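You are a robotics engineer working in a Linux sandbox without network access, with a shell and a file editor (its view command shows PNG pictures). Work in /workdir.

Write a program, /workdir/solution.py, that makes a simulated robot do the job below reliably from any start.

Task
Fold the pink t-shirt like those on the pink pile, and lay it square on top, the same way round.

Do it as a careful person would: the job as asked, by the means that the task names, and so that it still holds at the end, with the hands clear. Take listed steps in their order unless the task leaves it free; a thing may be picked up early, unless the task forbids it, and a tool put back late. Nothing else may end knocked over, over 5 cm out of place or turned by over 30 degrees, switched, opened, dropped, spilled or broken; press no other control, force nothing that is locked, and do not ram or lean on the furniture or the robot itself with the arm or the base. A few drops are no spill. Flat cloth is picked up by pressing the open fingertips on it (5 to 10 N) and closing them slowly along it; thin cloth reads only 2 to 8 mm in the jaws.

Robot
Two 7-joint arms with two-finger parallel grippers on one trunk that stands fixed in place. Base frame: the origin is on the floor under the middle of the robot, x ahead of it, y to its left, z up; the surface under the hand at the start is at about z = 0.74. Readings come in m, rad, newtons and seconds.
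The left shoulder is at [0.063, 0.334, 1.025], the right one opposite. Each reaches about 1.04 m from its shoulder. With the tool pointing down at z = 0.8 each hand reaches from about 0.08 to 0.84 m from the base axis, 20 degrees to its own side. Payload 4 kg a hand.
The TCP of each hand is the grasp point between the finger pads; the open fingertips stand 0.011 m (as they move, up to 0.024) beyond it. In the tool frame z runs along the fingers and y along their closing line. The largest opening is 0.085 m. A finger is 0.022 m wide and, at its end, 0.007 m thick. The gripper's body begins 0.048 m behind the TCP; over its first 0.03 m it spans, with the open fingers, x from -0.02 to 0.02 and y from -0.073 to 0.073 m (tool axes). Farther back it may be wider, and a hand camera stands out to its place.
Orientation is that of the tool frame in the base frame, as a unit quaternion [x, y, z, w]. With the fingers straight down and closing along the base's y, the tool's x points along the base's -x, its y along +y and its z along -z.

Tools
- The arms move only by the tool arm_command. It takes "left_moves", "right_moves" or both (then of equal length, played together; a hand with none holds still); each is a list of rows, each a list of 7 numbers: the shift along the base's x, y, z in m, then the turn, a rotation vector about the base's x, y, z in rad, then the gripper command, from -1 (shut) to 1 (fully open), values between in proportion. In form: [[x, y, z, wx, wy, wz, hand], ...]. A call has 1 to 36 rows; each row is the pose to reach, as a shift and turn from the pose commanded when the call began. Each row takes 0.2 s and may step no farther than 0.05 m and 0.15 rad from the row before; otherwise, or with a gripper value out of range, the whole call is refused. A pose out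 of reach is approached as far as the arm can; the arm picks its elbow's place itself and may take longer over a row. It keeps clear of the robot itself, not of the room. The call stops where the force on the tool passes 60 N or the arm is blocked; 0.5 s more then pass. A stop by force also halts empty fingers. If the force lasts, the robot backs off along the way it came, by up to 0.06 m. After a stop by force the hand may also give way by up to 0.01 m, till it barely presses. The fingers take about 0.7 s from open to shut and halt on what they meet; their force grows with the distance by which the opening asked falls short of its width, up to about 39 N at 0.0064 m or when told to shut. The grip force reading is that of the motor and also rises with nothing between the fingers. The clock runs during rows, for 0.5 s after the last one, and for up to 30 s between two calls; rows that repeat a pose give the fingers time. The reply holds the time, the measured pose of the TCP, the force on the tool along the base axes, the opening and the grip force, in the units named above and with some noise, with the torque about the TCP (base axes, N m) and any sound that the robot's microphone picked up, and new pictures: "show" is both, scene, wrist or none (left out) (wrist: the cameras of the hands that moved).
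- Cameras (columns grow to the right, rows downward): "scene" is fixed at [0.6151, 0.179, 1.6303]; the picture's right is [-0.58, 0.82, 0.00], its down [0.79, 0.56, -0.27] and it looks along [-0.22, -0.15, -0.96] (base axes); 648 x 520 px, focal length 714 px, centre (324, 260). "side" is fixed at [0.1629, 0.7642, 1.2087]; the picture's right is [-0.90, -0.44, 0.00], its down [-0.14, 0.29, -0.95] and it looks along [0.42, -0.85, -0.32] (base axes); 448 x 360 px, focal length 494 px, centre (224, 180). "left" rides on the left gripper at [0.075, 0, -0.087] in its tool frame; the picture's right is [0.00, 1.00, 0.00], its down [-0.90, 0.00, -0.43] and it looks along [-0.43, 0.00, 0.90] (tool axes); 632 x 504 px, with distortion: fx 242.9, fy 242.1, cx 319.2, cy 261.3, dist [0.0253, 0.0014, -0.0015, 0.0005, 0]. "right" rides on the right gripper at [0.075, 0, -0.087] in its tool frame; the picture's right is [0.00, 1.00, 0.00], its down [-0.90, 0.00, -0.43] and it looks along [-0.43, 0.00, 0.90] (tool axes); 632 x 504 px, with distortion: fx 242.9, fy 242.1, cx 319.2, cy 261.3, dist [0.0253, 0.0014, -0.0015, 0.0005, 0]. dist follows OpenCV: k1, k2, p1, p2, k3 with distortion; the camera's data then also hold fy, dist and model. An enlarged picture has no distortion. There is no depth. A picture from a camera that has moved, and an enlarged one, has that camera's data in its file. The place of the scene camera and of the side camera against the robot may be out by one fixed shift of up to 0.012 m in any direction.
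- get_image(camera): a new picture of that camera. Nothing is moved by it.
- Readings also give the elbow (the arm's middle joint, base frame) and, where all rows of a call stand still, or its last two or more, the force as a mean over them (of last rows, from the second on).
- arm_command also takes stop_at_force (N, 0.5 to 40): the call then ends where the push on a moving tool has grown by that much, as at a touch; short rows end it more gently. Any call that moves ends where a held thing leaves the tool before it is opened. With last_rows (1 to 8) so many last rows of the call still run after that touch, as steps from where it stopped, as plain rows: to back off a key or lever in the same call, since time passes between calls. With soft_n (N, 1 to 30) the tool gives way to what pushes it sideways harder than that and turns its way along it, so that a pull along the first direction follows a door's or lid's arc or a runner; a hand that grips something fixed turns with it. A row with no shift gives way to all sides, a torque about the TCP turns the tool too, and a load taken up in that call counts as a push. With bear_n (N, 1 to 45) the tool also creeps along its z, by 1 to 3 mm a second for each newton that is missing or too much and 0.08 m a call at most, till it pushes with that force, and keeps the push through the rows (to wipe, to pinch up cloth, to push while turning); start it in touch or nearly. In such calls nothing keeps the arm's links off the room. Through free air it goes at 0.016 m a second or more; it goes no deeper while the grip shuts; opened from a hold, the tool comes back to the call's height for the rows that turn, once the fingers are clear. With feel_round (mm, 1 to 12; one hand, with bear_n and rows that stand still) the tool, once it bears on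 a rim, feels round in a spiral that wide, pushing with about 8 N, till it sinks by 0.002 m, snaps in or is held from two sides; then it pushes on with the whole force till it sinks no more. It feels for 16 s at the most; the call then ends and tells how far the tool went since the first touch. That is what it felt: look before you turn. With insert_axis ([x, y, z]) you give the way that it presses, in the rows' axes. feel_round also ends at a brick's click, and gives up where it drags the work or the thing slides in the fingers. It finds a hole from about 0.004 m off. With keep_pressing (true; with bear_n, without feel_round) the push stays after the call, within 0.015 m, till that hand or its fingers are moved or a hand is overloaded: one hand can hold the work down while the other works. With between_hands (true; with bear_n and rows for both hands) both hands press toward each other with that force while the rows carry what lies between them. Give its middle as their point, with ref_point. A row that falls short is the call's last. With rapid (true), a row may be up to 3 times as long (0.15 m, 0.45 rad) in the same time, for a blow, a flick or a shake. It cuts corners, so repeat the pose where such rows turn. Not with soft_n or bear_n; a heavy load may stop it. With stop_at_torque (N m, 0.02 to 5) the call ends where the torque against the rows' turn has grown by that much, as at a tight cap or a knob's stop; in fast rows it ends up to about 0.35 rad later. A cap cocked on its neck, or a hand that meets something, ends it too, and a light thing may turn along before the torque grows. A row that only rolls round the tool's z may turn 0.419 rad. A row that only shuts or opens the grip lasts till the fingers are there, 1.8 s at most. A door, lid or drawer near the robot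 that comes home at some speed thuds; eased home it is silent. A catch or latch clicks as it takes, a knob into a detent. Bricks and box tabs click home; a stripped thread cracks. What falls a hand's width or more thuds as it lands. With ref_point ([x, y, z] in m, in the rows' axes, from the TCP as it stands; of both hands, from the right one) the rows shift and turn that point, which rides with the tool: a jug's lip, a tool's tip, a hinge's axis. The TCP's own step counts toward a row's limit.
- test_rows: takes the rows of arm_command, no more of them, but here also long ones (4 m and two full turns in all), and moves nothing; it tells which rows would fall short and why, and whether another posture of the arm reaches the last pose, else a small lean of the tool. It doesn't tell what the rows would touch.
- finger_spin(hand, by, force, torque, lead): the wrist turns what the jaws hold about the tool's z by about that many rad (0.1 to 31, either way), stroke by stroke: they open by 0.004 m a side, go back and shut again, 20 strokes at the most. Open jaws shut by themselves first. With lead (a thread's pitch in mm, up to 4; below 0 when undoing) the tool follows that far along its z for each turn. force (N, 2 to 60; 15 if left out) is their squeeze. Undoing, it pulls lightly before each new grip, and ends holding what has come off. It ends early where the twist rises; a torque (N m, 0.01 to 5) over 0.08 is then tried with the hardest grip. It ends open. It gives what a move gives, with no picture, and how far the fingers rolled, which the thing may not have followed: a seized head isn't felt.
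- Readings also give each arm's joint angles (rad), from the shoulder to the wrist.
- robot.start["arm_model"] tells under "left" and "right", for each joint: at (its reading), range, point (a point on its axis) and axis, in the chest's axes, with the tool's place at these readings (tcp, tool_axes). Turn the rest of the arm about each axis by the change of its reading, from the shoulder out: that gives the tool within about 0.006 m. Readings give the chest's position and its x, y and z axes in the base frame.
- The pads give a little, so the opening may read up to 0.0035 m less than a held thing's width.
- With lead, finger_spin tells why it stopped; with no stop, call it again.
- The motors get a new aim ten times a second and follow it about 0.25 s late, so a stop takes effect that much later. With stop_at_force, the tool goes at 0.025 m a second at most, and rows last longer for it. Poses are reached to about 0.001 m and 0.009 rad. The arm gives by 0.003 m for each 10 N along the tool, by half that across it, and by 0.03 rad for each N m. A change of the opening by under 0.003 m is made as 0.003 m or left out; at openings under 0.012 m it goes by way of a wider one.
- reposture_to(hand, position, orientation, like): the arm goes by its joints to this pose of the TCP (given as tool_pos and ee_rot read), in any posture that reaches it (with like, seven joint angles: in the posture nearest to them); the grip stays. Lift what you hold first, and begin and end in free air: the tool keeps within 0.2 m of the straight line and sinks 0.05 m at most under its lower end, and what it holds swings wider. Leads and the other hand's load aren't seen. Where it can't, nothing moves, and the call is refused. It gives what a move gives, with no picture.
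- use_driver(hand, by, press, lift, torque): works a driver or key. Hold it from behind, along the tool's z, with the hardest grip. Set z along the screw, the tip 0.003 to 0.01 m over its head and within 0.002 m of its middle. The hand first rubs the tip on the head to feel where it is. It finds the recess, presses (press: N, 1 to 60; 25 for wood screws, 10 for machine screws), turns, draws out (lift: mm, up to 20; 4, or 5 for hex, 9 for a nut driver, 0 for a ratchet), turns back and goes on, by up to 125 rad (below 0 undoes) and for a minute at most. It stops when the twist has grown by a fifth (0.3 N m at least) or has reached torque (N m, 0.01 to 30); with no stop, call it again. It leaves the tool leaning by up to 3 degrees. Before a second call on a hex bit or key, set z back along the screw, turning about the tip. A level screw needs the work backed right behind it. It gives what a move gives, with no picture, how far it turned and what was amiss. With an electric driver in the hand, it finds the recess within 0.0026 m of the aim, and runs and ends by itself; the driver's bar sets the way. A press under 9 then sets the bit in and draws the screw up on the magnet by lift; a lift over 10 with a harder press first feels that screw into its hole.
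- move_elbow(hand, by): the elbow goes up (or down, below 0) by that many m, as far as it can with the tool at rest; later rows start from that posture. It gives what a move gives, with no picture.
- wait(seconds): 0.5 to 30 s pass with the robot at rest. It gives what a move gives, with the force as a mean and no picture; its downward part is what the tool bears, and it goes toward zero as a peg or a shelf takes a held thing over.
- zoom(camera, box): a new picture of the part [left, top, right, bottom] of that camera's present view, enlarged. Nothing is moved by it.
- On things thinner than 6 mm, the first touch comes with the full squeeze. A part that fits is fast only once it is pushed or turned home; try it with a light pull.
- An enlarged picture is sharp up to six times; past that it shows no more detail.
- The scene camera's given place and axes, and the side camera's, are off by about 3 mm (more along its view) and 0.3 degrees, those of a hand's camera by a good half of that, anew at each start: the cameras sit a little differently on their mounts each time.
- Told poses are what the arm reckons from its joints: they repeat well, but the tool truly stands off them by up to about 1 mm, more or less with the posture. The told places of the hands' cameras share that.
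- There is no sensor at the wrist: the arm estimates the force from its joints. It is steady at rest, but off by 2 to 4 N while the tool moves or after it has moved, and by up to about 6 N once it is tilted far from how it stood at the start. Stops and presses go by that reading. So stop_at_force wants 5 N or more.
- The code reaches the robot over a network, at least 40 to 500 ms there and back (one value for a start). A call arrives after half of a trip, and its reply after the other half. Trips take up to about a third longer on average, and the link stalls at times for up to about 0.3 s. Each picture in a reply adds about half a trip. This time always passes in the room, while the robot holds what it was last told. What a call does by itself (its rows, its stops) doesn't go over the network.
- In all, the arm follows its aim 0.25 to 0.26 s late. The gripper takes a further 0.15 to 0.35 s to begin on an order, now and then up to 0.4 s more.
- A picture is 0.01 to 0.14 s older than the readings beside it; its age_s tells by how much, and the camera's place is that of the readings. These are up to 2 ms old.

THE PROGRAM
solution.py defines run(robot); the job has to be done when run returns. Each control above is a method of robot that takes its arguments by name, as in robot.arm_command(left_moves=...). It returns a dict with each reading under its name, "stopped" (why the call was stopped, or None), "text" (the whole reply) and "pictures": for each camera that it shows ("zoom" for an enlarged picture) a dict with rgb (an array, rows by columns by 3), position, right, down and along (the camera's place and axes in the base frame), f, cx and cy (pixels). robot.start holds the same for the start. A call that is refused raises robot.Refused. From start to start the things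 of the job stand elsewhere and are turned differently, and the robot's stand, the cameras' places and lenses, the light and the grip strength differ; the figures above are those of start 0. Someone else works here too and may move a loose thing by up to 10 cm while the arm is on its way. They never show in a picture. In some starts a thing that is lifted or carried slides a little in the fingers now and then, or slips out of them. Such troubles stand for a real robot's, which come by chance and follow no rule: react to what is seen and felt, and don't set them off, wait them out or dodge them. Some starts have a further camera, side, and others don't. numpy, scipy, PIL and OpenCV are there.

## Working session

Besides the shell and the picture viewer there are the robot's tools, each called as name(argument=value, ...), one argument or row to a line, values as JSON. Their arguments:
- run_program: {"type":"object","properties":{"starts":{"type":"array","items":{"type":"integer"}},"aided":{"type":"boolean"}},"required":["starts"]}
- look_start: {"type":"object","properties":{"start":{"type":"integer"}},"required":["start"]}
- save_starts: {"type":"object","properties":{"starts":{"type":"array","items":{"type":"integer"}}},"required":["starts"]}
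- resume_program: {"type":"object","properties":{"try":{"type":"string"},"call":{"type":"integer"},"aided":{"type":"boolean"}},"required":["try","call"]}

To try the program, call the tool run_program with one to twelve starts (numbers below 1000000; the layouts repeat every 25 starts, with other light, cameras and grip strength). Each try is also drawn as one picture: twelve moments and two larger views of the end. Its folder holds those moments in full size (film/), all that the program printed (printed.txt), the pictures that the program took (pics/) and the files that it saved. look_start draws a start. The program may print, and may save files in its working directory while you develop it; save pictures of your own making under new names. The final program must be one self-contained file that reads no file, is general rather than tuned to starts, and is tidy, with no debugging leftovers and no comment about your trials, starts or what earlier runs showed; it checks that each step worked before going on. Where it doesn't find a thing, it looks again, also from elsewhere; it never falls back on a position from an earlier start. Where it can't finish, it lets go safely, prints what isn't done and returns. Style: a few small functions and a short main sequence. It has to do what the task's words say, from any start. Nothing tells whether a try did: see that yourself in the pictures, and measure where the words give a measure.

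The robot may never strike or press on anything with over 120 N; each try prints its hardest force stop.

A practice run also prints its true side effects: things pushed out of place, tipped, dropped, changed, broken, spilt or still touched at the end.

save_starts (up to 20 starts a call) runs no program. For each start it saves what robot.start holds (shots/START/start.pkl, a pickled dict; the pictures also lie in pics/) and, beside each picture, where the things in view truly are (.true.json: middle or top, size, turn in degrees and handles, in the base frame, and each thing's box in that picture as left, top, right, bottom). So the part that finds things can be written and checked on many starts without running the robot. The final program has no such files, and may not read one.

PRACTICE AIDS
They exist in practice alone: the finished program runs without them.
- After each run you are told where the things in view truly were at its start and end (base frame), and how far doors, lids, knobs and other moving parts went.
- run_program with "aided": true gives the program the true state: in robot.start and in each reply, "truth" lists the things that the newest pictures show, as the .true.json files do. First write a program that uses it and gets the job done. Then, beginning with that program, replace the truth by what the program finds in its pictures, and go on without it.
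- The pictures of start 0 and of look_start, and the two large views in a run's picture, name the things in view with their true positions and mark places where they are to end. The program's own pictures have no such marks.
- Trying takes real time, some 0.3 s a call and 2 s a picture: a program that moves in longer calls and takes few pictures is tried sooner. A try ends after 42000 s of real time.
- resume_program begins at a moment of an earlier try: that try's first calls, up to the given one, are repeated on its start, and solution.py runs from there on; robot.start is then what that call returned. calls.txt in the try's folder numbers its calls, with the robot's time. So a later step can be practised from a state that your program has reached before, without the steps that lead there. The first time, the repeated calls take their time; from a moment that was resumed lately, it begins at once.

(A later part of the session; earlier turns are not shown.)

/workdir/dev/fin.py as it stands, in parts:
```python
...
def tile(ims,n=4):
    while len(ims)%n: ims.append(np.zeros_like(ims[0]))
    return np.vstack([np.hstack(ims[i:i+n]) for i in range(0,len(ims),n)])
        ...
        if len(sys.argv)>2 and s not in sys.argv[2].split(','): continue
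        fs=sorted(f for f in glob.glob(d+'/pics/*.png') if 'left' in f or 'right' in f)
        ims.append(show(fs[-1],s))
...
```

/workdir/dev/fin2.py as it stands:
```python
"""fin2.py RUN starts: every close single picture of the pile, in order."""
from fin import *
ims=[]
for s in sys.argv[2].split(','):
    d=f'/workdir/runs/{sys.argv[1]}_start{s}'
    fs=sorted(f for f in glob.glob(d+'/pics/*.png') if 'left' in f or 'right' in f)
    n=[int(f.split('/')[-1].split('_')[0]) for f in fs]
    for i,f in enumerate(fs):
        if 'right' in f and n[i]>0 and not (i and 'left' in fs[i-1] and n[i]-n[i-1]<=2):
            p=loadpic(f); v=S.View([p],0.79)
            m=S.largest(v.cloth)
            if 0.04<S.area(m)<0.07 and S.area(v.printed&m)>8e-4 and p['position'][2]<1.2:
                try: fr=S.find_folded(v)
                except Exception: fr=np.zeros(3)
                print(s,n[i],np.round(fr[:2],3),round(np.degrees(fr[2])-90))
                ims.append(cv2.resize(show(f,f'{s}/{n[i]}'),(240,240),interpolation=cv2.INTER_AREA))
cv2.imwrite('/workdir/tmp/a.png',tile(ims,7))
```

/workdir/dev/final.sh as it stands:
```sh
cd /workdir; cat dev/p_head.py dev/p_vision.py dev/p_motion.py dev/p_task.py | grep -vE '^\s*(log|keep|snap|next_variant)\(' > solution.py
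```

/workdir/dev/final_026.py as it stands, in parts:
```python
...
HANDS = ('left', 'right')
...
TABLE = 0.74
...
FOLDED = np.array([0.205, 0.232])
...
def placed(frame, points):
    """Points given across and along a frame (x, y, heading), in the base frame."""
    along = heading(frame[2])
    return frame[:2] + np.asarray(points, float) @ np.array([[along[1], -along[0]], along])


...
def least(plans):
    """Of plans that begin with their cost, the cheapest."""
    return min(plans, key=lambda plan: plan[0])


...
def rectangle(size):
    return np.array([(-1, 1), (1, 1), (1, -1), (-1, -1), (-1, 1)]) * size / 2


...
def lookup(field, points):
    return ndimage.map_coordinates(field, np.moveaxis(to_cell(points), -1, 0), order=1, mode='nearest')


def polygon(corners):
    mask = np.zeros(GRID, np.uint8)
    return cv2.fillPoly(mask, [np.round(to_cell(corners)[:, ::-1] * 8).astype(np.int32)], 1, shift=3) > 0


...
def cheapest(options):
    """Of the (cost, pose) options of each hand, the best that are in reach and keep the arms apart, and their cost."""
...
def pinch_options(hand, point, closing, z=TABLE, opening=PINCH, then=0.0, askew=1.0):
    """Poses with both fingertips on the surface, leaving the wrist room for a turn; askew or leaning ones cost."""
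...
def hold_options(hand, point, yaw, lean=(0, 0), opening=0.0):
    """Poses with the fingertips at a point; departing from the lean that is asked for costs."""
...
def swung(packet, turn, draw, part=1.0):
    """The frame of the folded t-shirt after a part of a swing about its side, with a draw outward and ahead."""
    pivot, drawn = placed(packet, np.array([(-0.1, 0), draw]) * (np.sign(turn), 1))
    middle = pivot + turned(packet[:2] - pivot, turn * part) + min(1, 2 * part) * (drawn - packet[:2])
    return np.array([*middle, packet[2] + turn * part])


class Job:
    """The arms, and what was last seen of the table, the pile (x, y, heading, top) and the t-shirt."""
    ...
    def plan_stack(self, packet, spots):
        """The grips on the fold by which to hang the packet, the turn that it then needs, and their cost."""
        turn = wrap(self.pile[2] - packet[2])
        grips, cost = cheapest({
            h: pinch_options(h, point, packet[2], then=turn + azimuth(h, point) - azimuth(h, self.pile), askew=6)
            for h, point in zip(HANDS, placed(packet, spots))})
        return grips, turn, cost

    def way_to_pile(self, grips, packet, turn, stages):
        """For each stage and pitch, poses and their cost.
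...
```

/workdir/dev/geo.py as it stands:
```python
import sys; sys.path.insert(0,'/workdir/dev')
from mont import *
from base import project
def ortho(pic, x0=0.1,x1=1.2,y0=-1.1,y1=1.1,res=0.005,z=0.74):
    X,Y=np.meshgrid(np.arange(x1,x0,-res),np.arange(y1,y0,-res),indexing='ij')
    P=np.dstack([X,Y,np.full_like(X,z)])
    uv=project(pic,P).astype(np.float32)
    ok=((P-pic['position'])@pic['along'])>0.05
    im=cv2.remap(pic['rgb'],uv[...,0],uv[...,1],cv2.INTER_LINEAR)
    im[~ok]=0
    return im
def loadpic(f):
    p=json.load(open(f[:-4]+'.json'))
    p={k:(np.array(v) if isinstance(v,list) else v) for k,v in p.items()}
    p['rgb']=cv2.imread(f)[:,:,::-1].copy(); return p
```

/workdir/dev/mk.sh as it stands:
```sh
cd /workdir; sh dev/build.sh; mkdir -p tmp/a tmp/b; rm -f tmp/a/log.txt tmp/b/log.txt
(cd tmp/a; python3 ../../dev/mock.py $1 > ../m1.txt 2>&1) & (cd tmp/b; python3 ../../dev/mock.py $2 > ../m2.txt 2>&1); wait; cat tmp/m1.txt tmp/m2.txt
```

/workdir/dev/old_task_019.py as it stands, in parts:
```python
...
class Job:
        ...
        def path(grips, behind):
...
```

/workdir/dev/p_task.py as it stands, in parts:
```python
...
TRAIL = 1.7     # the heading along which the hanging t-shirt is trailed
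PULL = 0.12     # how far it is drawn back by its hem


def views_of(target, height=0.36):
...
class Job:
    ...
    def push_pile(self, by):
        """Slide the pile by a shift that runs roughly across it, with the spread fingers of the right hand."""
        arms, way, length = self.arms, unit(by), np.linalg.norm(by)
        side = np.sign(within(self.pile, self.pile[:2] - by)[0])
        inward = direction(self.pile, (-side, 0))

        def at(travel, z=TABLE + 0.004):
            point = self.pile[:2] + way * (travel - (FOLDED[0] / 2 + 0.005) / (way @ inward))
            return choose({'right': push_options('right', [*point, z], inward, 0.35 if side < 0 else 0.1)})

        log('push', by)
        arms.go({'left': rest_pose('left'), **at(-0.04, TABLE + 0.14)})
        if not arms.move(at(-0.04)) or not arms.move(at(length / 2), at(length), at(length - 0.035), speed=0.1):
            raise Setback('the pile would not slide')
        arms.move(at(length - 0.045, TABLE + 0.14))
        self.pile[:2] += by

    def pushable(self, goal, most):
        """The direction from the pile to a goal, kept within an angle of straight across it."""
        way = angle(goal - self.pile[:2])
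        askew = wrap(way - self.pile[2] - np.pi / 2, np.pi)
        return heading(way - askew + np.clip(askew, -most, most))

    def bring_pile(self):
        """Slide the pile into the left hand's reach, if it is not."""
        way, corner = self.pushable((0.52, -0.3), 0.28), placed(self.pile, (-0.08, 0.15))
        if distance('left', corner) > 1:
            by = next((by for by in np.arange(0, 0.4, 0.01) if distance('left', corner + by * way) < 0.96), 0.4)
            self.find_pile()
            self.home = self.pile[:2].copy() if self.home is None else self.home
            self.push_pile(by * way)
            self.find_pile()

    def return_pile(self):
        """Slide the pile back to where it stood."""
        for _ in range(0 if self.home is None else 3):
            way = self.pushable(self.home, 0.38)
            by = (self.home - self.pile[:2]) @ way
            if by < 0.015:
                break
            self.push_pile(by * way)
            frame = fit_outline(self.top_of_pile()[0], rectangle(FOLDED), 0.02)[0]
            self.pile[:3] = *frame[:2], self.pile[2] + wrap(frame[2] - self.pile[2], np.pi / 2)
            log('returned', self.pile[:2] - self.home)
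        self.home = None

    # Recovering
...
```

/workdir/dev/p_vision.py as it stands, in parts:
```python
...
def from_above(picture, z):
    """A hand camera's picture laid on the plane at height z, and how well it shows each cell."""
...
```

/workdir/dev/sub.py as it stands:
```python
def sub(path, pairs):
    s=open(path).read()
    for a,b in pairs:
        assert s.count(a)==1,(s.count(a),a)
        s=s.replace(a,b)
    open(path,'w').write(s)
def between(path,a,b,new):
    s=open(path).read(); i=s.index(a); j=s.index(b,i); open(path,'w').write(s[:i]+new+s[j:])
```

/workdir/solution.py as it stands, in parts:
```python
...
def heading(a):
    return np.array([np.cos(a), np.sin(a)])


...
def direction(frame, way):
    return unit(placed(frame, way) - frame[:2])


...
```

```bash
cd /workdir && nproc && cat > dev/sw.py <<'E'
import glob,re,sys,numpy as np,importlib.util
from multiprocessing import Pool
spec=importlib.util.spec_from_file_location('S','/workdir/dev/final_026.py'); S=importlib.util.module_from_spec(spec); spec.loader.exec_module(S)
globals().update({k:v for k,v in vars(S).items() if not k.startswith('__')})
cases={}
num=lambda l:[float(x) for x in re.findall(r'-?\d+\.\d+',l)]
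for f in sorted(glob.glob('/workdir/runs/02[0-4]_start*/log.txt')):
    k=int(f.split('start')[1].split('/')[0])%25
    for l in open(f):
        if l.startswith('pile '):
            v=num(l); pile=v[:4]
            if 'table' in l: tb=v[4:8]
        if l.startswith('packet '): pk=num(l)[:5]
        if l.startswith('swing'): cases[k]=(pile,tb,pk)
def one(k):
    pile,tb,pk=cases[k]
    j=Job.__new__(Job); j.pile=np.array(pile); j.table=polygon(np.array([(tb[0],tb[1]),(tb[2],tb[1]),(tb[2],tb[3]),(tb[0],tb[3])]))
    packet=np.array(pk[:3]); spots=np.array([(-0.078,pk[4]/2-.008),(0.078,pk[4]/2-.008)])
    room, plans, hands = j.room(), [], HANDS[::-1]
    for turn in (-1.9, -1.6, -1.3, 1.3, 1.6, 1.9):
        grips, gripping = cheapest({h: pinch_options(h, point, packet[2], then=turn, askew=3) for h, point in zip(hands, placed(packet, spots))})
        for draw in ((0, 0), (0, 0.06), (0, 0.12), (0.03, 0.09), (0.06, 0.1),(0,0.18),(0,0.24),(0.04,0.18)):
            end = swung(packet, turn, draw)
            cramped = 30 * max(0, 0.03 - lookup(room, placed(end, rectangle(FOLDED))).min())
            _, reaching = cheapest({h: hold_options(h, [*point, TABLE + 0.02], grips[h][3] + turn) for h, point in zip(hands, placed(end, spots))})
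            later, rest, stacking = j.plan_stack(end, spots)
            way = sum(cost for _, cost in j.way_to_pile(later, end, rest, ((0, 0), (1, 0), (2, 0.3))))
            plans.append((gripping + np.dot(draw, (12, 1)) + cramped + reaching + stacking+way, turn, draw, end[:2].round(2).tolist(), [round(later[h][4],1) for h in HANDS],round(cramped,2),round(way,2)))
    f=lambda p:f"{p[0]:.2f} {p[1]} {p[2]} {p[3]} lean {np.array(p[4]).tolist()} cr {p[5]} way {p[6]}"
    old=least([p for p in plans if p[2][1]<0.13]); new=least(plans); other=least([p for p in plans if p[1]*new[1]<0])
    return f"{k:2d} edge {tb[0]:.2f} pk {pk[0]:.2f},{pk[1]:.2f} | {f(old)}"+(f"\n      NEW {f(new)}" if new!=old else '')+f"\n      other {f(other)}"
if __name__=='__main__':
    with Pool(2) as p: print('\n'.join(p.map(one,sorted(cases))))
E
timeout 570 python3 dev/sw.py
```

```text
2
 0 edge 0.33 pk 0.75,0.13 | 2.06 1.9 (0, 0.12) [0.52, 0.02] lean [-0.0, 0.4] cr 0 way 0.36
      other 6.66 -1.3 (0, 0) [0.66, 0.21] lean [0.9, 0.6] cr 0 way 0.4
 1 edge 0.23 pk 0.67,0.00 | 1.86 -1.3 (0, 0.12) [0.45, 0.07] lean [0.4, -0.0] cr 0 way 0.52
      other 4.66 1.3 (0.03, 0.09) [0.49, -0.05] lean [0.0, 0.8] cr 0 way 1.41
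 2 edge 0.33 pk 0.77,0.07 | 3.13 -1.3 (0.06, 0.1) [0.58, 0.09] lean [0.7, 0.3] cr 0 way 0.48
      other 4.80 1.6 (0.04, 0.18) [0.49, 0.01] lean [-0.1, 0.8] cr 0 way 2.06
 3 edge 0.18 pk 0.67,0.02 | 2.10 -1.6 (0.03, 0.09) [0.47, 0.06] lean [0.4, -0.0] cr 0 way 0.4
      other 4.69 1.9 (0, 0.24) [0.36, -0.17] lean [-0.6, 0.1] cr 0 way 0.76
 4 edge 0.33 pk 0.75,-0.17 | 2.01 -1.6 (0, 0.06) [0.6, -0.05] lean [0.6, 0.2] cr 0 way 0.4
      other 9.69 1.3 (0.06, 0.1) [0.55, -0.16] lean [0.3, 0.6] cr 0 way 3.46
 5 edge 0.33 pk 0.76,0.17 | 2.17 1.6 (0, 0.12) [0.54, 0.07] lean [-0.0, 0.4] cr 0 way 0.56
      other 7.79 -1.6 (0, 0.06) [0.6, 0.27] lean [0.7, 0.7] cr 0 way 0.73
 6 edge 0.23 pk 0.64,0.00 | 2.28 -1.3 (0, 0.06) [0.48, 0.07] lean [0.4, -0.0] cr 0 way 0.95
      other 2.29 1.3 (0, 0.12) [0.42, -0.07] lean [-0.1, 0.3] cr 0 way 0.74
 7 edge 0.23 pk 0.66,0.19 | 2.41 1.6 (0, 0) [0.56, 0.08] lean [-0.0, 0.4] cr 0 way 0.93
      NEW 1.75 1.6 (0, 0.18) [0.38, 0.08] lean [-0.3, -0.0] cr 0 way 0.23
      other 8.57 -1.6 (0, 0) [0.56, 0.29] lean [0.5, 0.7] cr 0 way 0.82
 8 edge 0.38 pk 0.80,0.03 | 3.18 1.6 (0, 0.12) [0.57, -0.05] lean [0.3, 0.7] cr 0 way 1.2
      NEW 2.84 1.6 (0, 0.18) [0.51, -0.04] lean [0.1, 0.5] cr 0.3700000047683716 way 0.72
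      other 3.35 -1.3 (0.06, 0.1) [0.61, 0.06] lean [0.8, 0.4] cr 0 way 0.69
 9 edge 0.33 pk 0.76,0.05 | 2.42 -1.3 (0.03, 0.09) [0.57, 0.09] lean [0.7, 0.3] cr 0 way 0.4
      other 3.25 1.6 (0.03, 0.09) [0.57, -0.03] lean [0.2, 0.9] cr 0 way 0.73
10 edge 0.23 pk 0.66,0.21 | 2.41 1.9 (0.03, 0.09) [0.47, 0.1] lean [-0.1, 0.8] cr 0 way 0.0
      other 9.01 -1.9 (0.04, 0.18) [0.38, 0.3] lean [-0.0, -0.3] cr 0.46000000834465027 way 0.64
11 edge 0.18 pk 0.66,0.22 | 1.91 1.6 (0, 0.12) [0.44, 0.12] lean [-0.3, -0.0] cr 0 way 0.36
      NEW 1.70 1.6 (0, 0.18) [0.38, 0.12] lean [-0.3, -0.0] cr 0 way 0.15
      other 8.22 -1.6 (0, 0) [0.56, 0.32] lean [0.6, 0.6] cr 0 way 0.6
12 edge 0.23 pk 0.65,0.19 | 1.90 1.6 (0, 0.12) [0.44, 0.07] lean [-0.3, -0.0] cr 0 way 0.42
      other 8.71 -1.3 (0.06, 0.1) [0.46, 0.19] lean [0.1, 0.3] cr 0 way 1.81
13 edge 0.28 pk 0.72,0.13 | 1.91 1.6 (0, 0.12) [0.5, 0.02] lean [-0.0, 0.4] cr 0 way 0.36
      other 5.05 -1.3 (0.06, 0.1) [0.52, 0.14] lean [0.5, 0.3] cr 0 way 0.56
14 edge 0.28 pk 0.71,0.19 | 2.20 1.6 (0, 0.06) [0.56, 0.07] lean [-0.0, 0.4] cr 0.18000000715255737 way 0.48
      NEW 1.95 1.6 (0, 0.18) [0.44, 0.06] lean [-0.3, -0.0] cr 0 way 0.39
      other 7.85 -1.3 (0, 0) [0.6, 0.25] lean [0.6, 0.4] cr 0 way 0.63
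15 edge 0.33 pk 0.77,0.03 | 2.64 1.3 (0, 0.12) [0.55, -0.05] lean [0.2, 0.6] cr 0 way 0.96
      NEW 2.56 1.6 (0.04, 0.18) [0.49, -0.04] lean [-0.0, 0.4] cr 0 way 0.56
      other 3.02 -1.3 (0, 0.18) [0.49, 0.09] lean [0.5, 0.1] cr 0.20000000298023224 way 1.18
16 edge 0.23 pk 0.67,0.07 | 3.34 -1.3 (0.06, 0.1) [0.47, 0.09] lean [0.4, 0.1] cr 0 way 0.64
      other 3.59 1.6 (0, 0.06) [0.51, -0.03] lean [0.0, 0.8] cr 0 way 0.8
17 edge 0.23 pk 0.65,0.18 | 2.45 1.9 (0, 0.06) [0.48, 0.06] lean [-0.3, 0.7] cr 0 way 0.36
      other 9.05 -1.9 (0.04, 0.18) [0.37, 0.28] lean [-0.0, -0.4] cr 0.7799999713897705 way 0.76
18 edge 0.33 pk 0.74,-0.02 | 2.61 -1.6 (0, 0.12) [0.51, 0.06] lean [0.5, 0.1] cr 0 way 0.72
      other 3.99 1.3 (0.04, 0.18) [0.47, -0.08] lean [-0.0, 0.4] cr 0.8700000047683716 way 0.64
19 edge 0.28 pk 0.71,0.27 | 2.69 1.6 (0, 0.12) [0.51, 0.14] lean [-0.0, 0.4] cr 0 way 0.12
      NEW 2.54 1.6 (0, 0.18) [0.45, 0.13] lean [-0.1, 0.8] cr 0 way 0.51
      other 9.47 -1.9 (0.03, 0.09) [0.52, 0.35] lean [0.7, 0.7] cr 0 way 1.32
20 edge 0.28 pk 0.70,0.21 | 2.49 1.9 (0, 0.12) [0.5, 0.06] lean [-0.1, 0.7] cr 0 way 0.4
      other 7.57 -1.3 (0, 0) [0.6, 0.27] lean [0.6, 0.4] cr 0 way 0.47
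21 edge 0.18 pk 0.63,-0.10 | 4.46 -1.9 (0, 0) [0.51, 0.02] lean [0.4, -0.0] cr 0 way 2.64
      other 10.46 1.9 (0, 0.24) [0.32, -0.29] lean [-0.5, 0.0] cr 1.1200000047683716 way 3.76
22 edge 0.29 pk 0.71,0.04 | 2.07 -1.3 (0, 0.06) [0.56, 0.11] lean [0.7, 0.3] cr 0 way 0.48
      other 6.17 1.3 (0.04, 0.18) [0.44, -0.0] lean [-0.3, 0.6] cr 0.11999999731779099 way 2.3
23 edge 0.39 pk 0.79,0.10 | 2.46 1.9 (0, 0.12) [0.56, 0.01] lean [0.1, 0.5] cr 0.11999999731779099 way 0.52
      other 6.76 -1.3 (0, 0.06) [0.65, 0.2] lean [0.9, 0.6] cr 0 way 0.44
24 edge 0.38 pk 0.81,0.04 | 3.04 -1.3 (0.06, 0.1) [0.61, 0.06] lean [0.8, 0.4] cr 0 way 0.4
      NEW 2.65 -1.3 (0.04, 0.18) [0.53, 0.08] lean [0.6, 0.2] cr 0.05000000074505806 way 0.48
      other 3.43 1.6 (0, 0.18) [0.52, -0.05] lean [0.2, 0.6] cr 0 way 0.6
```

```bash
cd /workdir && python3 - <<'E'
import sys; sys.path.insert(0,'dev')
from sub import sub
sub('dev/p_task.py',[
('''        """Slide the pile by a shift that runs roughly across it, with the spread fingers of the right hand."""
''','''        """Slide the pile by a shift that runs roughly across it, with the spread fingers of the right hand.

        They stand along its side as that lay at home, so that the pile keeps its heading.
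        """
'''),
("inward = direction(self.pile, (-side, 0))","inward = direction(self.home, (-side, TAPER))"),
("self.home = self.pile[:2].copy() if self.home is None else self.home","self.home = self.pile.copy() if self.home is None else self.home"),
("""            way = self.pushable(self.home, 0.38)
            by = (self.home - self.pile[:2]) @ way""","""            way = self.pushable(self.home[:2], 0.38)
            by = (self.home - self.pile)[:2] @ way"""),
("""            log('returned', self.pile[:2] - self.home)
        self.home = None
""","""            log('returned', self.pile - self.home)
"""),
("""PULL = 0.12     # how far it is drawn back by its hem
""","""PULL = 0.12     # how far it is drawn back by its hem
TAPER = 0.06    # the angle at which the pile's sides run in toward its fold
"""),
])
E
timeout 560 sh dev/mk.sh "18 21" "3 4" | grep -v q7 | tail -30; grep -hE '^(push|returned)' tmp/a/log.txt tmp/b/log.txt; sh dev/final.sh; python3 -m py_compile solution.py; awk 'length>120' solution.py | wc -l; diff solution.py dev/final_026.py
```

```text
== start 18
   pushed [-0.04145335  0.14415832]
   pushed [ 0.042      -0.14399996]
The t-shirt lies folded on the pile.
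   pile err [0.24 0.09] clock 199 stage 8 pics 27 cpu 59
== start 21
   !! stage 1 t 45.2 slack -0.017 gap 0.175 [0.33 0.09 1.19] [ 0.33 -0.29  1.19]
   !! stage 1 t 49.0 slack -0.009 gap 0.177 [0.75 0.09 0.75] [ 0.75 -0.29  0.75]
   pushed [0.02541985 0.20845583]
   pushed [-0.0251542  -0.20868874]
The t-shirt lies folded on the pile.
   pile err [-0.02 -0.18] clock 197 stage 8 pics 26 cpu 58
== start 3
The t-shirt lies folded on the pile.
   pile err [0.02 0.15] clock 165 stage 8 pics 23 cpu 56
== start 4
   !! stage 3 t 66.6 slack -0.001 gap 0.01 [ 0.4  -0.32  0.82] [ 0.69 -0.41  0.82]
   pushed [-0.05674533  0.27418966]
   pushed [ 0.05705035 -0.27428523]
The t-shirt lies folded on the pile.
   pile err [ 0.2  -0.14] clock 197 stage 8 pics 26 cpu 58
push [-0.041, 0.144]
push [0.042, -0.144]
returned [0.002, -0.001, 0.0, 0.0]
push [0.025, 0.208]
push [-0.025, -0.209]
returned [0.003, -0.002, -0.002, 0.0]
push [-0.057, 0.274]
push [0.057, -0.274]
returned [-0.001, -0.002, 0.002, 0.0]
0
673d672
< TAPER = 0.06    # the angle at which the pile's sides run in toward its fold
1159,1162c1158
<         """Slide the pile by a shift that runs roughly across it, with the spread fingers of the right hand.
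< 
<         They stand along its side as that lay at home, so that the pile keeps its heading.
<         """
---
>         """Slide the pile by a shift that runs roughly across it, with the spread fingers of the right hand."""
1165c1161
<         inward = direction(self.home, (-side, TAPER))
---
>         inward = direction(self.pile, (-side, 0))
1189c1185
<             self.home = self.pile.copy() if self.home is None else self.home
---
>             self.home = self.pile[:2].copy() if self.home is None else self.home
1196,1197c1192,1193
<             way = self.pushable(self.home[:2], 0.38)
<             by = (self.home - self.pile)[:2] @ way
---
>             way = self.pushable(self.home, 0.38)
>             by = (self.home - self.pile[:2]) @ way
1202a1199
>         self.home = None
```

```bash
cd /workdir; cp solution.py dev/final_027.py
```

```text
(no output)
```

run_program(
  starts=[543,568,529,546,528,501,506,510,515,517,522,524],
  aided=false,
)

```text
start 543: the program ran to its end; ended at 705 s after 289 calls; force stops 0; side effects: none; picture: runs/027_start543/film.png
truly, at the start (base frame, m): pink t-shirt middle [0.553, -0.216, 0.766], its own corners (two of the hem, then the upper outer ends) [[0.506, -0.2, 0.742], [0.561, -0.229, 0.767], [0.455, -0.137, 0.742], [0.533, -0.301, 0.741]], the middle of its top edge [0.622, -0.11, 0.743], 20% lying open; folded pink t-shirt middle [0.649, -0.594, 0.771], turned -108.0 degrees; folded pink t-shirt middle [0.659, -0.593, 0.75], turned -111.0 degrees
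truly, at the end (base frame, m): pink t-shirt middle [0.647, -0.597, 0.794], its own corners (two of the hem, then the upper outer ends) [[0.8, -0.567, 0.774], [0.746, -0.705, 0.781], [0.688, -0.555, 0.792], [0.677, -0.632, 0.791]], the middle of its top edge [0.739, -0.64, 0.788], 28% lying open; folded pink t-shirt middle [0.645, -0.593, 0.771], turned -110.0 degrees; folded pink t-shirt middle [0.652, -0.6, 0.75], turned -111.0 degrees
Setback: the t-shirt sticks out over the pile
The t-shirt lies folded on the pile.

start 568: the program ran to its end; ended at 338 s after 130 calls; force stops 0; side effects: none; picture: runs/027_start568/film.png
truly, at the start (base frame, m): pink t-shirt middle [0.553, -0.216, 0.766], its own corners (two of the hem, then the upper outer ends) [[0.506, -0.2, 0.742], [0.561, -0.229, 0.767], [0.455, -0.138, 0.742], [0.533, -0.302, 0.741]], the middle of its top edge [0.622, -0.11, 0.743], 20% lying open; folded pink t-shirt middle [0.649, -0.594, 0.771], turned -108.0 degrees; folded pink t-shirt middle [0.659, -0.593, 0.75], turned -111.0 degrees
truly, at the end (base frame, m): pink t-shirt middle [0.642, -0.597, 0.796], its own corners (two of the hem, then the upper outer ends) [[0.775, -0.592, 0.781], [0.738, -0.7, 0.786], [0.7, -0.58, 0.793], [0.63, -0.611, 0.796]], the middle of its top edge [0.75, -0.631, 0.786], 26% lying open; folded pink t-shirt middle [0.642, -0.597, 0.771], turned -108.0 degrees; folded pink t-shirt middle [0.65, -0.603, 0.75], turned -110.0 degrees
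The t-shirt lies folded on the pile.

start 529: the program ran to its end; ended at 397 s after 145 calls; force stops 0; side effects: none; picture: runs/027_start529/film.png
truly, at the start (base frame, m): pink t-shirt middle [0.528, -0.504, 0.766], its own corners (two of the hem, then the upper outer ends) [[0.483, -0.483, 0.742], [0.535, -0.517, 0.767], [0.438, -0.416, 0.742], [0.499, -0.587, 0.741]], the middle of its top edge [0.607, -0.406, 0.743], 20% lying open
truly, at the end (base frame, m): pink t-shirt middle [0.609, -0.772, 0.797], its own corners (two of the hem, then the upper outer ends) [[0.717, -0.709, 0.788], [0.719, -0.798, 0.786], [0.633, -0.719, 0.792], [0.651, -0.795, 0.8]], the middle of its top edge [0.729, -0.764, 0.783], 25% lying open; thermometer box middle [0.52, 0.66, 0.749], turned 4.0 degrees; white mailer right inner wall middle [0.492, 0.796, 0.741], turned to 0.0 degrees (shut 90.0, open 0.0); folded pink t-shirt middle [0.614, -0.761, 0.771], turned -82.0 degrees; folded pink t-shirt middle [0.627, -0.759, 0.75], turned -82.0 degrees
truly, parts that move: white mailer right inner wall turns from 90 (shut) to 0 (open) degrees: 0 at the start, 0 to 0 on the way, 0 at the end; white mailer right wall top turns from 90 (shut) to 0 (open) degrees: 0 at the start, 0 to 0 on the way, 0 at the end; white mailer right front ear turns from 90 (shut) to 0 (open) degrees: -0 at the start, -0 to -0 on the way, -0 at the end; white mailer right outer wall turns from 90 (shut) to 0 (open) degrees: 0 at the start, 0 to 0 on the way, 0 at the end
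The t-shirt lies folded on the pile.

start 546: the program ran to its end; ended at 334 s after 134 calls; force stops 0; side effects: none; picture: runs/027_start546/film.png
truly, at the start (base frame, m): pink t-shirt middle [0.435, -0.467, 0.766], its own corners (two of the hem, then the upper outer ends) [[0.39, -0.447, 0.742], [0.442, -0.481, 0.767], [0.345, -0.379, 0.742], [0.406, -0.55, 0.741]], the middle of its top edge [0.514, -0.369, 0.743], 20% lying open; folded pink t-shirt middle [0.4, -0.796, 0.771], turned -81.0 degrees; folded pink t-shirt middle [0.412, -0.784, 0.75], turned -84.0 degrees
truly, at the end (base frame, m): pink t-shirt middle [0.387, -0.797, 0.794], its own corners (two of the hem, then the upper outer ends) [[0.513, -0.728, 0.792], [0.509, -0.835, 0.795], [0.414, -0.731, 0.791], [0.42, -0.831, 0.793]], the middle of its top edge [0.5, -0.771, 0.796], 25% lying open; thermometer box middle [0.37, 0.71, 0.749], turned 4.0 degrees; folded pink t-shirt middle [0.394, -0.794, 0.771], turned -82.0 degrees; folded pink t-shirt middle [0.404, -0.792, 0.75], turned -85.0 degrees; white mailer right inner wall middle [0.342, 0.846, 0.741], turned to 0.0 degrees (shut 90.0, open 0.0)
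truly, parts that move: white mailer right inner wall turns from 90 (shut) to 0 (open) degrees: 0 at the start, 0 to 0 on the way, 0 at the end; white mailer right wall top turns from 90 (shut) to 0 (open) degrees: 0 at the start, 0 to 0 on the way, 0 at the end
The t-shirt lies folded on the pile.

start 528: the program ran to its end; ended at 268 s after 108 calls; force stops 0; side effects: none; picture: runs/027_start528/film.png
truly, at the start (base frame, m): pink t-shirt middle [0.362, -0.131, 0.766], its own corners (two of the hem, then the upper outer ends) [[0.314, -0.12, 0.742], [0.372, -0.143, 0.767], [0.256, -0.064, 0.742], [0.351, -0.218, 0.741]], the middle of its top edge [0.419, -0.019, 0.743], 20% lying open; folded pink t-shirt middle [0.437, -0.472, 0.771], turned -91.0 degrees; folded pink t-shirt middle [0.446, -0.47, 0.75], turned -94.0 degrees
truly, at the end (base frame, m): pink t-shirt middle [0.427, -0.474, 0.795], its own corners (two of the hem, then the upper outer ends) [[0.56, -0.444, 0.786], [0.546, -0.489, 0.792], [0.444, -0.42, 0.792], [0.458, -0.509, 0.794]], the middle of its top edge [0.544, -0.472, 0.795], 25% lying open; folded pink t-shirt middle [0.432, -0.472, 0.771], turned -91.0 degrees; folded pink t-shirt middle [0.441, -0.469, 0.75], turned -93.0 degrees
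The t-shirt lies folded on the pile.

start 501: the program ran to its end; ended at 314 s after 128 calls; force stops 0; side effects: none; picture: runs/027_start501/film.png
truly, at the start (base frame, m): pink t-shirt middle [0.459, -0.018, 0.766], its own corners (two of the hem, then the upper outer ends) [[0.419, 0.011, 0.742], [0.463, -0.033, 0.767], [0.389, 0.086, 0.742], [0.413, -0.094, 0.741]], the middle of its top edge [0.556, 0.062, 0.743], 20% lying open; folded pink t-shirt middle [0.43, -0.408, 0.771], turned -69.0 degrees; folded pink t-shirt middle [0.439, -0.397, 0.75], turned -72.0 degrees
truly, at the end (base frame, m): pink t-shirt middle [0.426, -0.412, 0.795], its own corners (two of the hem, then the upper outer ends) [[0.521, -0.315, 0.786], [0.556, -0.446, 0.786], [0.446, -0.344, 0.793], [0.48, -0.421, 0.791]], the middle of its top edge [0.533, -0.379, 0.787], 26% lying open; folded pink t-shirt middle [0.426, -0.409, 0.771], turned -68.0 degrees; folded pink t-shirt middle [0.434, -0.398, 0.75], turned -71.0 degrees
The t-shirt lies folded on the pile.

start 506: the program ran to its end; ended at 266 s after 105 calls; force stops 0; side effects: none; picture: runs/027_start506/film.png
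truly, at the start (base frame, m): pink t-shirt middle [0.469, 0.021, 0.766], its own corners (two of the hem, then the upper outer ends) [[0.419, 0.026, 0.742], [0.479, 0.01, 0.767], [0.356, 0.077, 0.742], [0.467, -0.067, 0.741]], the middle of its top edge [0.514, 0.138, 0.743], 20% lying open; folded pink t-shirt middle [0.53, -0.4, 0.771], turned -105.0 degrees; folded pink t-shirt middle [0.54, -0.402, 0.75], turned -108.0 degrees
truly, at the end (base frame, m): pink t-shirt middle [0.53, -0.396, 0.795], its own corners (two of the hem, then the upper outer ends) [[0.66, -0.397, 0.783], [0.626, -0.463, 0.794], [0.574, -0.349, 0.791], [0.54, -0.421, 0.797]], the middle of its top edge [0.646, -0.428, 0.787], 25% lying open; folded pink t-shirt middle [0.53, -0.4, 0.771], turned -105.0 degrees; folded pink t-shirt middle [0.54, -0.402, 0.75], turned -108.0 degrees
The t-shirt lies folded on the pile.

start 510: the program ran to its end; ended at 1562 s after 655 calls; force stops 0; side effects: none; picture: runs/027_start510/film.png
truly, at the start (base frame, m): pink t-shirt middle [0.473, 0.129, 0.766], its own corners (two of the hem, then the upper outer ends) [[0.432, 0.158, 0.742], [0.477, 0.114, 0.767], [0.402, 0.233, 0.742], [0.428, 0.053, 0.741]], the middle of its top edge [0.569, 0.21, 0.743], 20% lying open; folded pink t-shirt middle [0.449, -0.21, 0.771], turned -76.0 degrees; folded pink t-shirt middle [0.459, -0.197, 0.75], turned -78.0 degrees
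truly, at the end (base frame, m): pink t-shirt middle [0.433, -0.219, 0.796], its own corners (two of the hem, then the upper outer ends) [[0.535, -0.174, 0.783], [0.524, -0.293, 0.79], [0.478, -0.176, 0.796], [0.513, -0.209, 0.801]], the middle of its top edge [0.55, -0.235, 0.782], 25% lying open
Setback: the t-shirt slipped out of the fingers
Setback: the t-shirt sticks out over the pile
Setback: the t-shirt sticks out over the pile
Setback: the t-shirt sticks out over the pile
Setback: the t-shirt sticks out over the pile
Not done: the t-shirt sticks out over the pile.

start 515: the program ran to its end; ended at 262 s after 108 calls; force stops 0; side effects: none; picture: runs/027_start515/film.png
truly, at the start (base frame, m): pink t-shirt middle [0.526, 0.03, 0.766], its own corners (two of the hem, then the upper outer ends) [[0.489, 0.062, 0.742], [0.529, 0.015, 0.767], [0.465, 0.14, 0.742], [0.475, -0.041, 0.741]], the middle of its top edge [0.63, 0.102, 0.743], 20% lying open; folded pink t-shirt middle [0.57, -0.341, 0.771], turned -120.0 degrees; folded pink t-shirt middle [0.58, -0.338, 0.75], turned -122.0 degrees
truly, at the end (base frame, m): pink t-shirt middle [0.565, -0.349, 0.795], its own corners (two of the hem, then the upper outer ends) [[0.713, -0.358, 0.777], [0.643, -0.457, 0.789], [0.62, -0.325, 0.796], [0.584, -0.401, 0.794]], the middle of its top edge [0.662, -0.401, 0.79], 27% lying open
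The t-shirt lies folded on the pile.

start 517: the program ran to its end; ended at 665 s after 242 calls; force stops 0; side effects: none; picture: runs/027_start517/film.png
truly, at the start (base frame, m): pink t-shirt middle [0.403, 0.048, 0.766], its own corners (two of the hem, then the upper outer ends) [[0.361, 0.074, 0.742], [0.408, 0.034, 0.767], [0.326, 0.147, 0.742], [0.363, -0.03, 0.741]], the middle of its top edge [0.494, 0.135, 0.743], 20% lying open; folded pink t-shirt middle [0.502, -0.287, 0.771], turned -66.0 degrees; folded pink t-shirt middle [0.509, -0.278, 0.75], turned -69.0 degrees
truly, at the end (base frame, m): pink t-shirt middle [0.497, -0.279, 0.8], its own corners (two of the hem, then the upper outer ends) [[0.585, -0.207, 0.788], [0.589, -0.293, 0.787], [0.505, -0.214, 0.802], [0.571, -0.3, 0.802]], the middle of its top edge [0.615, -0.23, 0.772], 26% lying open
Setback: 0.5121915786513528 is not a number from -0.4 to 0.4
The t-shirt lies folded on the pile.

start 522: the program ran to its end; ended at 301 s after 118 calls; force stops 0; side effects: none; picture: runs/027_start522/film.png
truly, at the start (base frame, m): pink t-shirt middle [0.524, -0.08, 0.766], its own corners (two of the hem, then the upper outer ends) [[0.477, -0.065, 0.742], [0.533, -0.092, 0.767], [0.424, -0.003, 0.742], [0.505, -0.166, 0.741]], the middle of its top edge [0.591, 0.027, 0.743], 20% lying open; folded pink t-shirt middle [0.602, -0.421, 0.771], turned -58.0 degrees; folded pink t-shirt middle [0.607, -0.412, 0.75], turned -61.0 degrees
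truly, at the end (base frame, m): pink t-shirt middle [0.599, -0.429, 0.797], its own corners (two of the hem, then the upper outer ends) [[0.672, -0.306, 0.786], [0.697, -0.399, 0.788], [0.595, -0.354, 0.796], [0.649, -0.441, 0.804]], the middle of its top edge [0.707, -0.387, 0.784], 26% lying open; folded pink t-shirt middle [0.602, -0.421, 0.771], turned -58.0 degrees
The t-shirt lies folded on the pile.

start 524: the program ran to its end; ended at 298 s after 113 calls; force stops 0; side effects: none; picture: runs/027_start524/film.png
truly, at the start (base frame, m): pink t-shirt middle [0.613, 0.024, 0.766], its own corners (two of the hem, then the upper outer ends) [[0.579, 0.06, 0.742], [0.614, 0.009, 0.767], [0.564, 0.139, 0.742], [0.555, -0.042, 0.741]], the middle of its top edge [0.724, 0.084, 0.743], 20% lying open; folded pink t-shirt middle [0.556, -0.338, 0.771], turned -90.0 degrees; folded pink t-shirt middle [0.565, -0.335, 0.75], turned -93.0 degrees
truly, at the end (base frame, m): pink t-shirt middle [0.56, -0.349, 0.795], its own corners (two of the hem, then the upper outer ends) [[0.687, -0.304, 0.784], [0.687, -0.412, 0.786], [0.61, -0.294, 0.791], [0.583, -0.372, 0.794]], the middle of its top edge [0.674, -0.342, 0.788], 25% lying open
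The t-shirt lies folded on the pile.
```

```bash
cd /workdir; cd dev; python3 fin.py 027; cp ../tmp/a.png ../tmp/b.png; python3 fin2.py 027 510,543,517
```

```text
510 9 [ 0.452 -0.207] -78
510 207 [ 0.449 -0.221] -93
510 209 [ 0.449 -0.222] -93
510 223 [ 0.445 -0.222] -91
510 227 [ 0.445 -0.222] -91
510 232 [ 0.445 -0.223] -90
510 368 [ 0.447 -0.222] -93
510 385 [ 0.441 -0.221] -92
510 389 [ 0.441 -0.221] -93
510 394 [ 0.441 -0.221] -93
510 461 [ 0.447 -0.222] -93
510 531 [ 0.447 -0.222] -93
510 545 [ 0.441 -0.223] -92
510 549 [ 0.441 -0.225] -90
510 553 [ 0.441 -0.224] -92
510 693 [ 0.445 -0.222] -93
510 702 [ 0.438 -0.222] -92
510 707 [ 0.438 -0.222] -92
510 711 [ 0.438 -0.222] -92
543 9 [ 0.653 -0.596] -108
543 100 [ 0.653 -0.596] -108
543 107 [ 0.685 -0.268] -113
543 120 [ 0.685 -0.269] -113
543 135 [ 0.689 -0.262] -114
543 139 [ 0.688 -0.266] -114
543 144 [ 0.688 -0.265] -114
543 274 [ 0.652 -0.593] -109
543 280 [ 0.699 -0.244] -110
543 292 [ 0.7   -0.242] -112
543 305 [ 0.7   -0.247] -110
543 309 [ 0.698 -0.251] -109
543 314 [ 0.701 -0.251] -112
543 326 [ 0.649 -0.601] -110
517 10 [ 0.508 -0.283] -68
517 121 [ 0.508 -0.283] -68
517 266 [ 0.508 -0.284] -68
517 280 [ 0.505 -0.28 ] -67
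```

View /workdir/tmp/b.png

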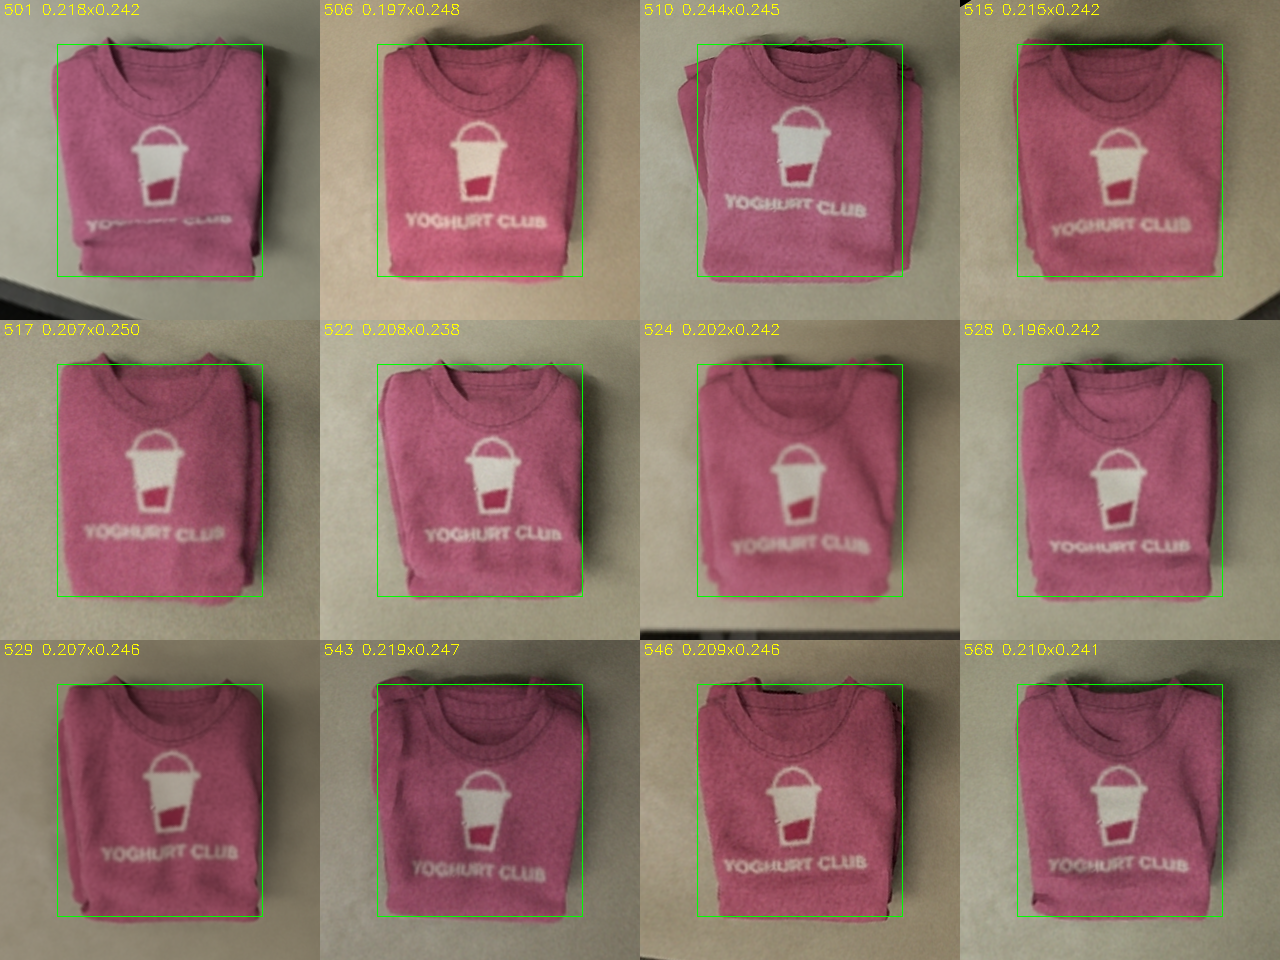

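View /workdir/tmp/a.png

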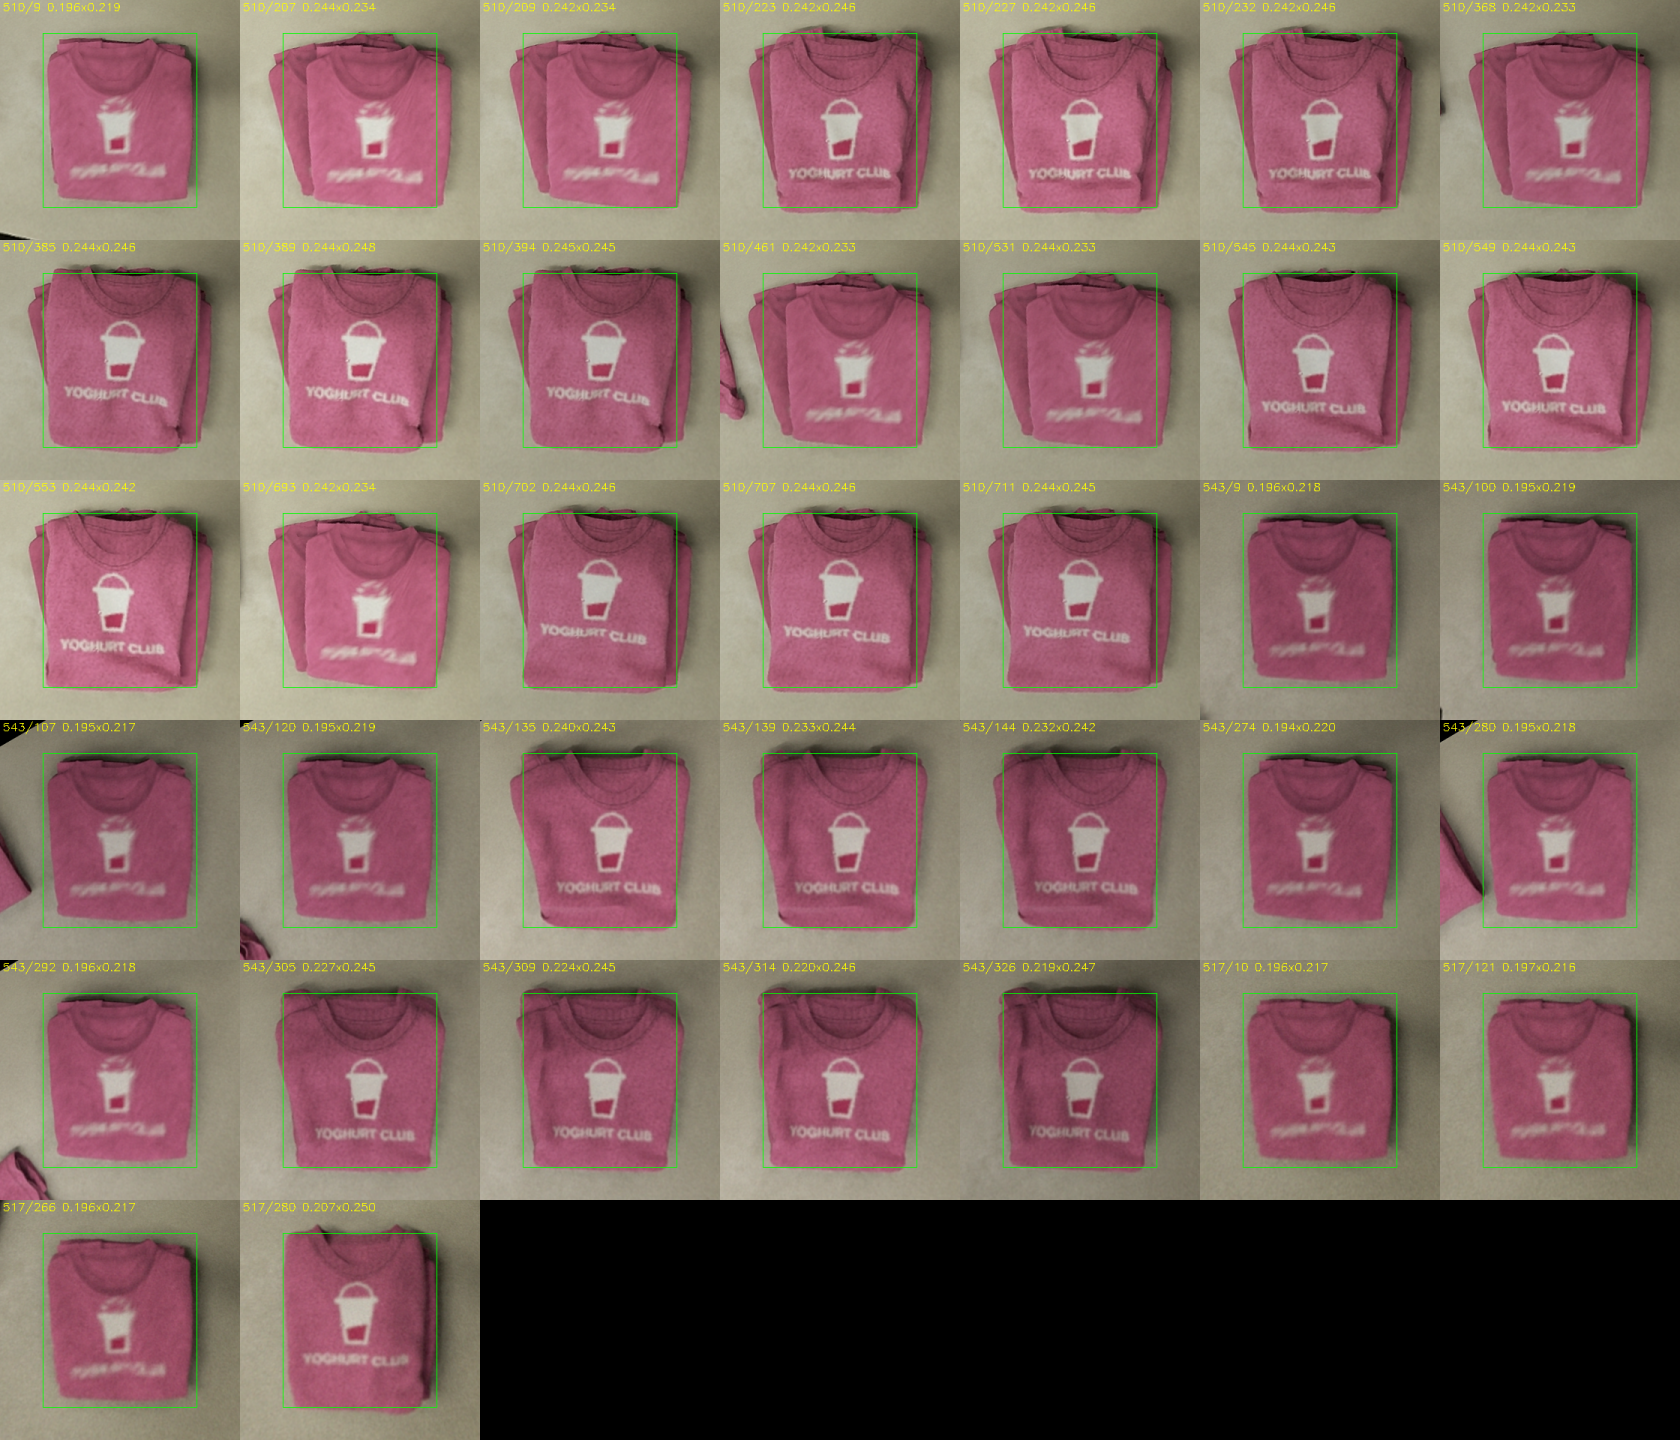

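```bash
cd /workdir/dev && cat > fin4.py <<'E'
"""fin4.py RUN start a:b: all hand pictures in that range, from above."""
from fin import *
d=f'/workdir/runs/{sys.argv[1]}_start{sys.argv[2]}'; a,b=map(int,sys.argv[3].split(':'))
fs=sorted(f for f in glob.glob(d+'/pics/*.png') if 'left' in f or 'right' in f)
ims=[]
for f in fs:
    n=int(f.split('/')[-1].split('_')[0])
    if a<=n<=b:
        p=loadpic(f); rgb,q=S.from_above(p,0.75); rgb[q<=0]*=0.5
        im=cv2.resize(rgb[::-1,::-1][80:500,180:760][...,::-1].astype(np.uint8),None,fx=.5,fy=.5,interpolation=cv2.INTER_AREA)
        cv2.putText(im,f.split('/')[-1][:-4],(3,14),0,0.5,(0,255,255),1); ims.append(im)
cv2.imwrite('/workdir/tmp/a.png',tile(ims,6))
E
python3 fin4.py 027 510 1:210
```

```text
(no output)
```

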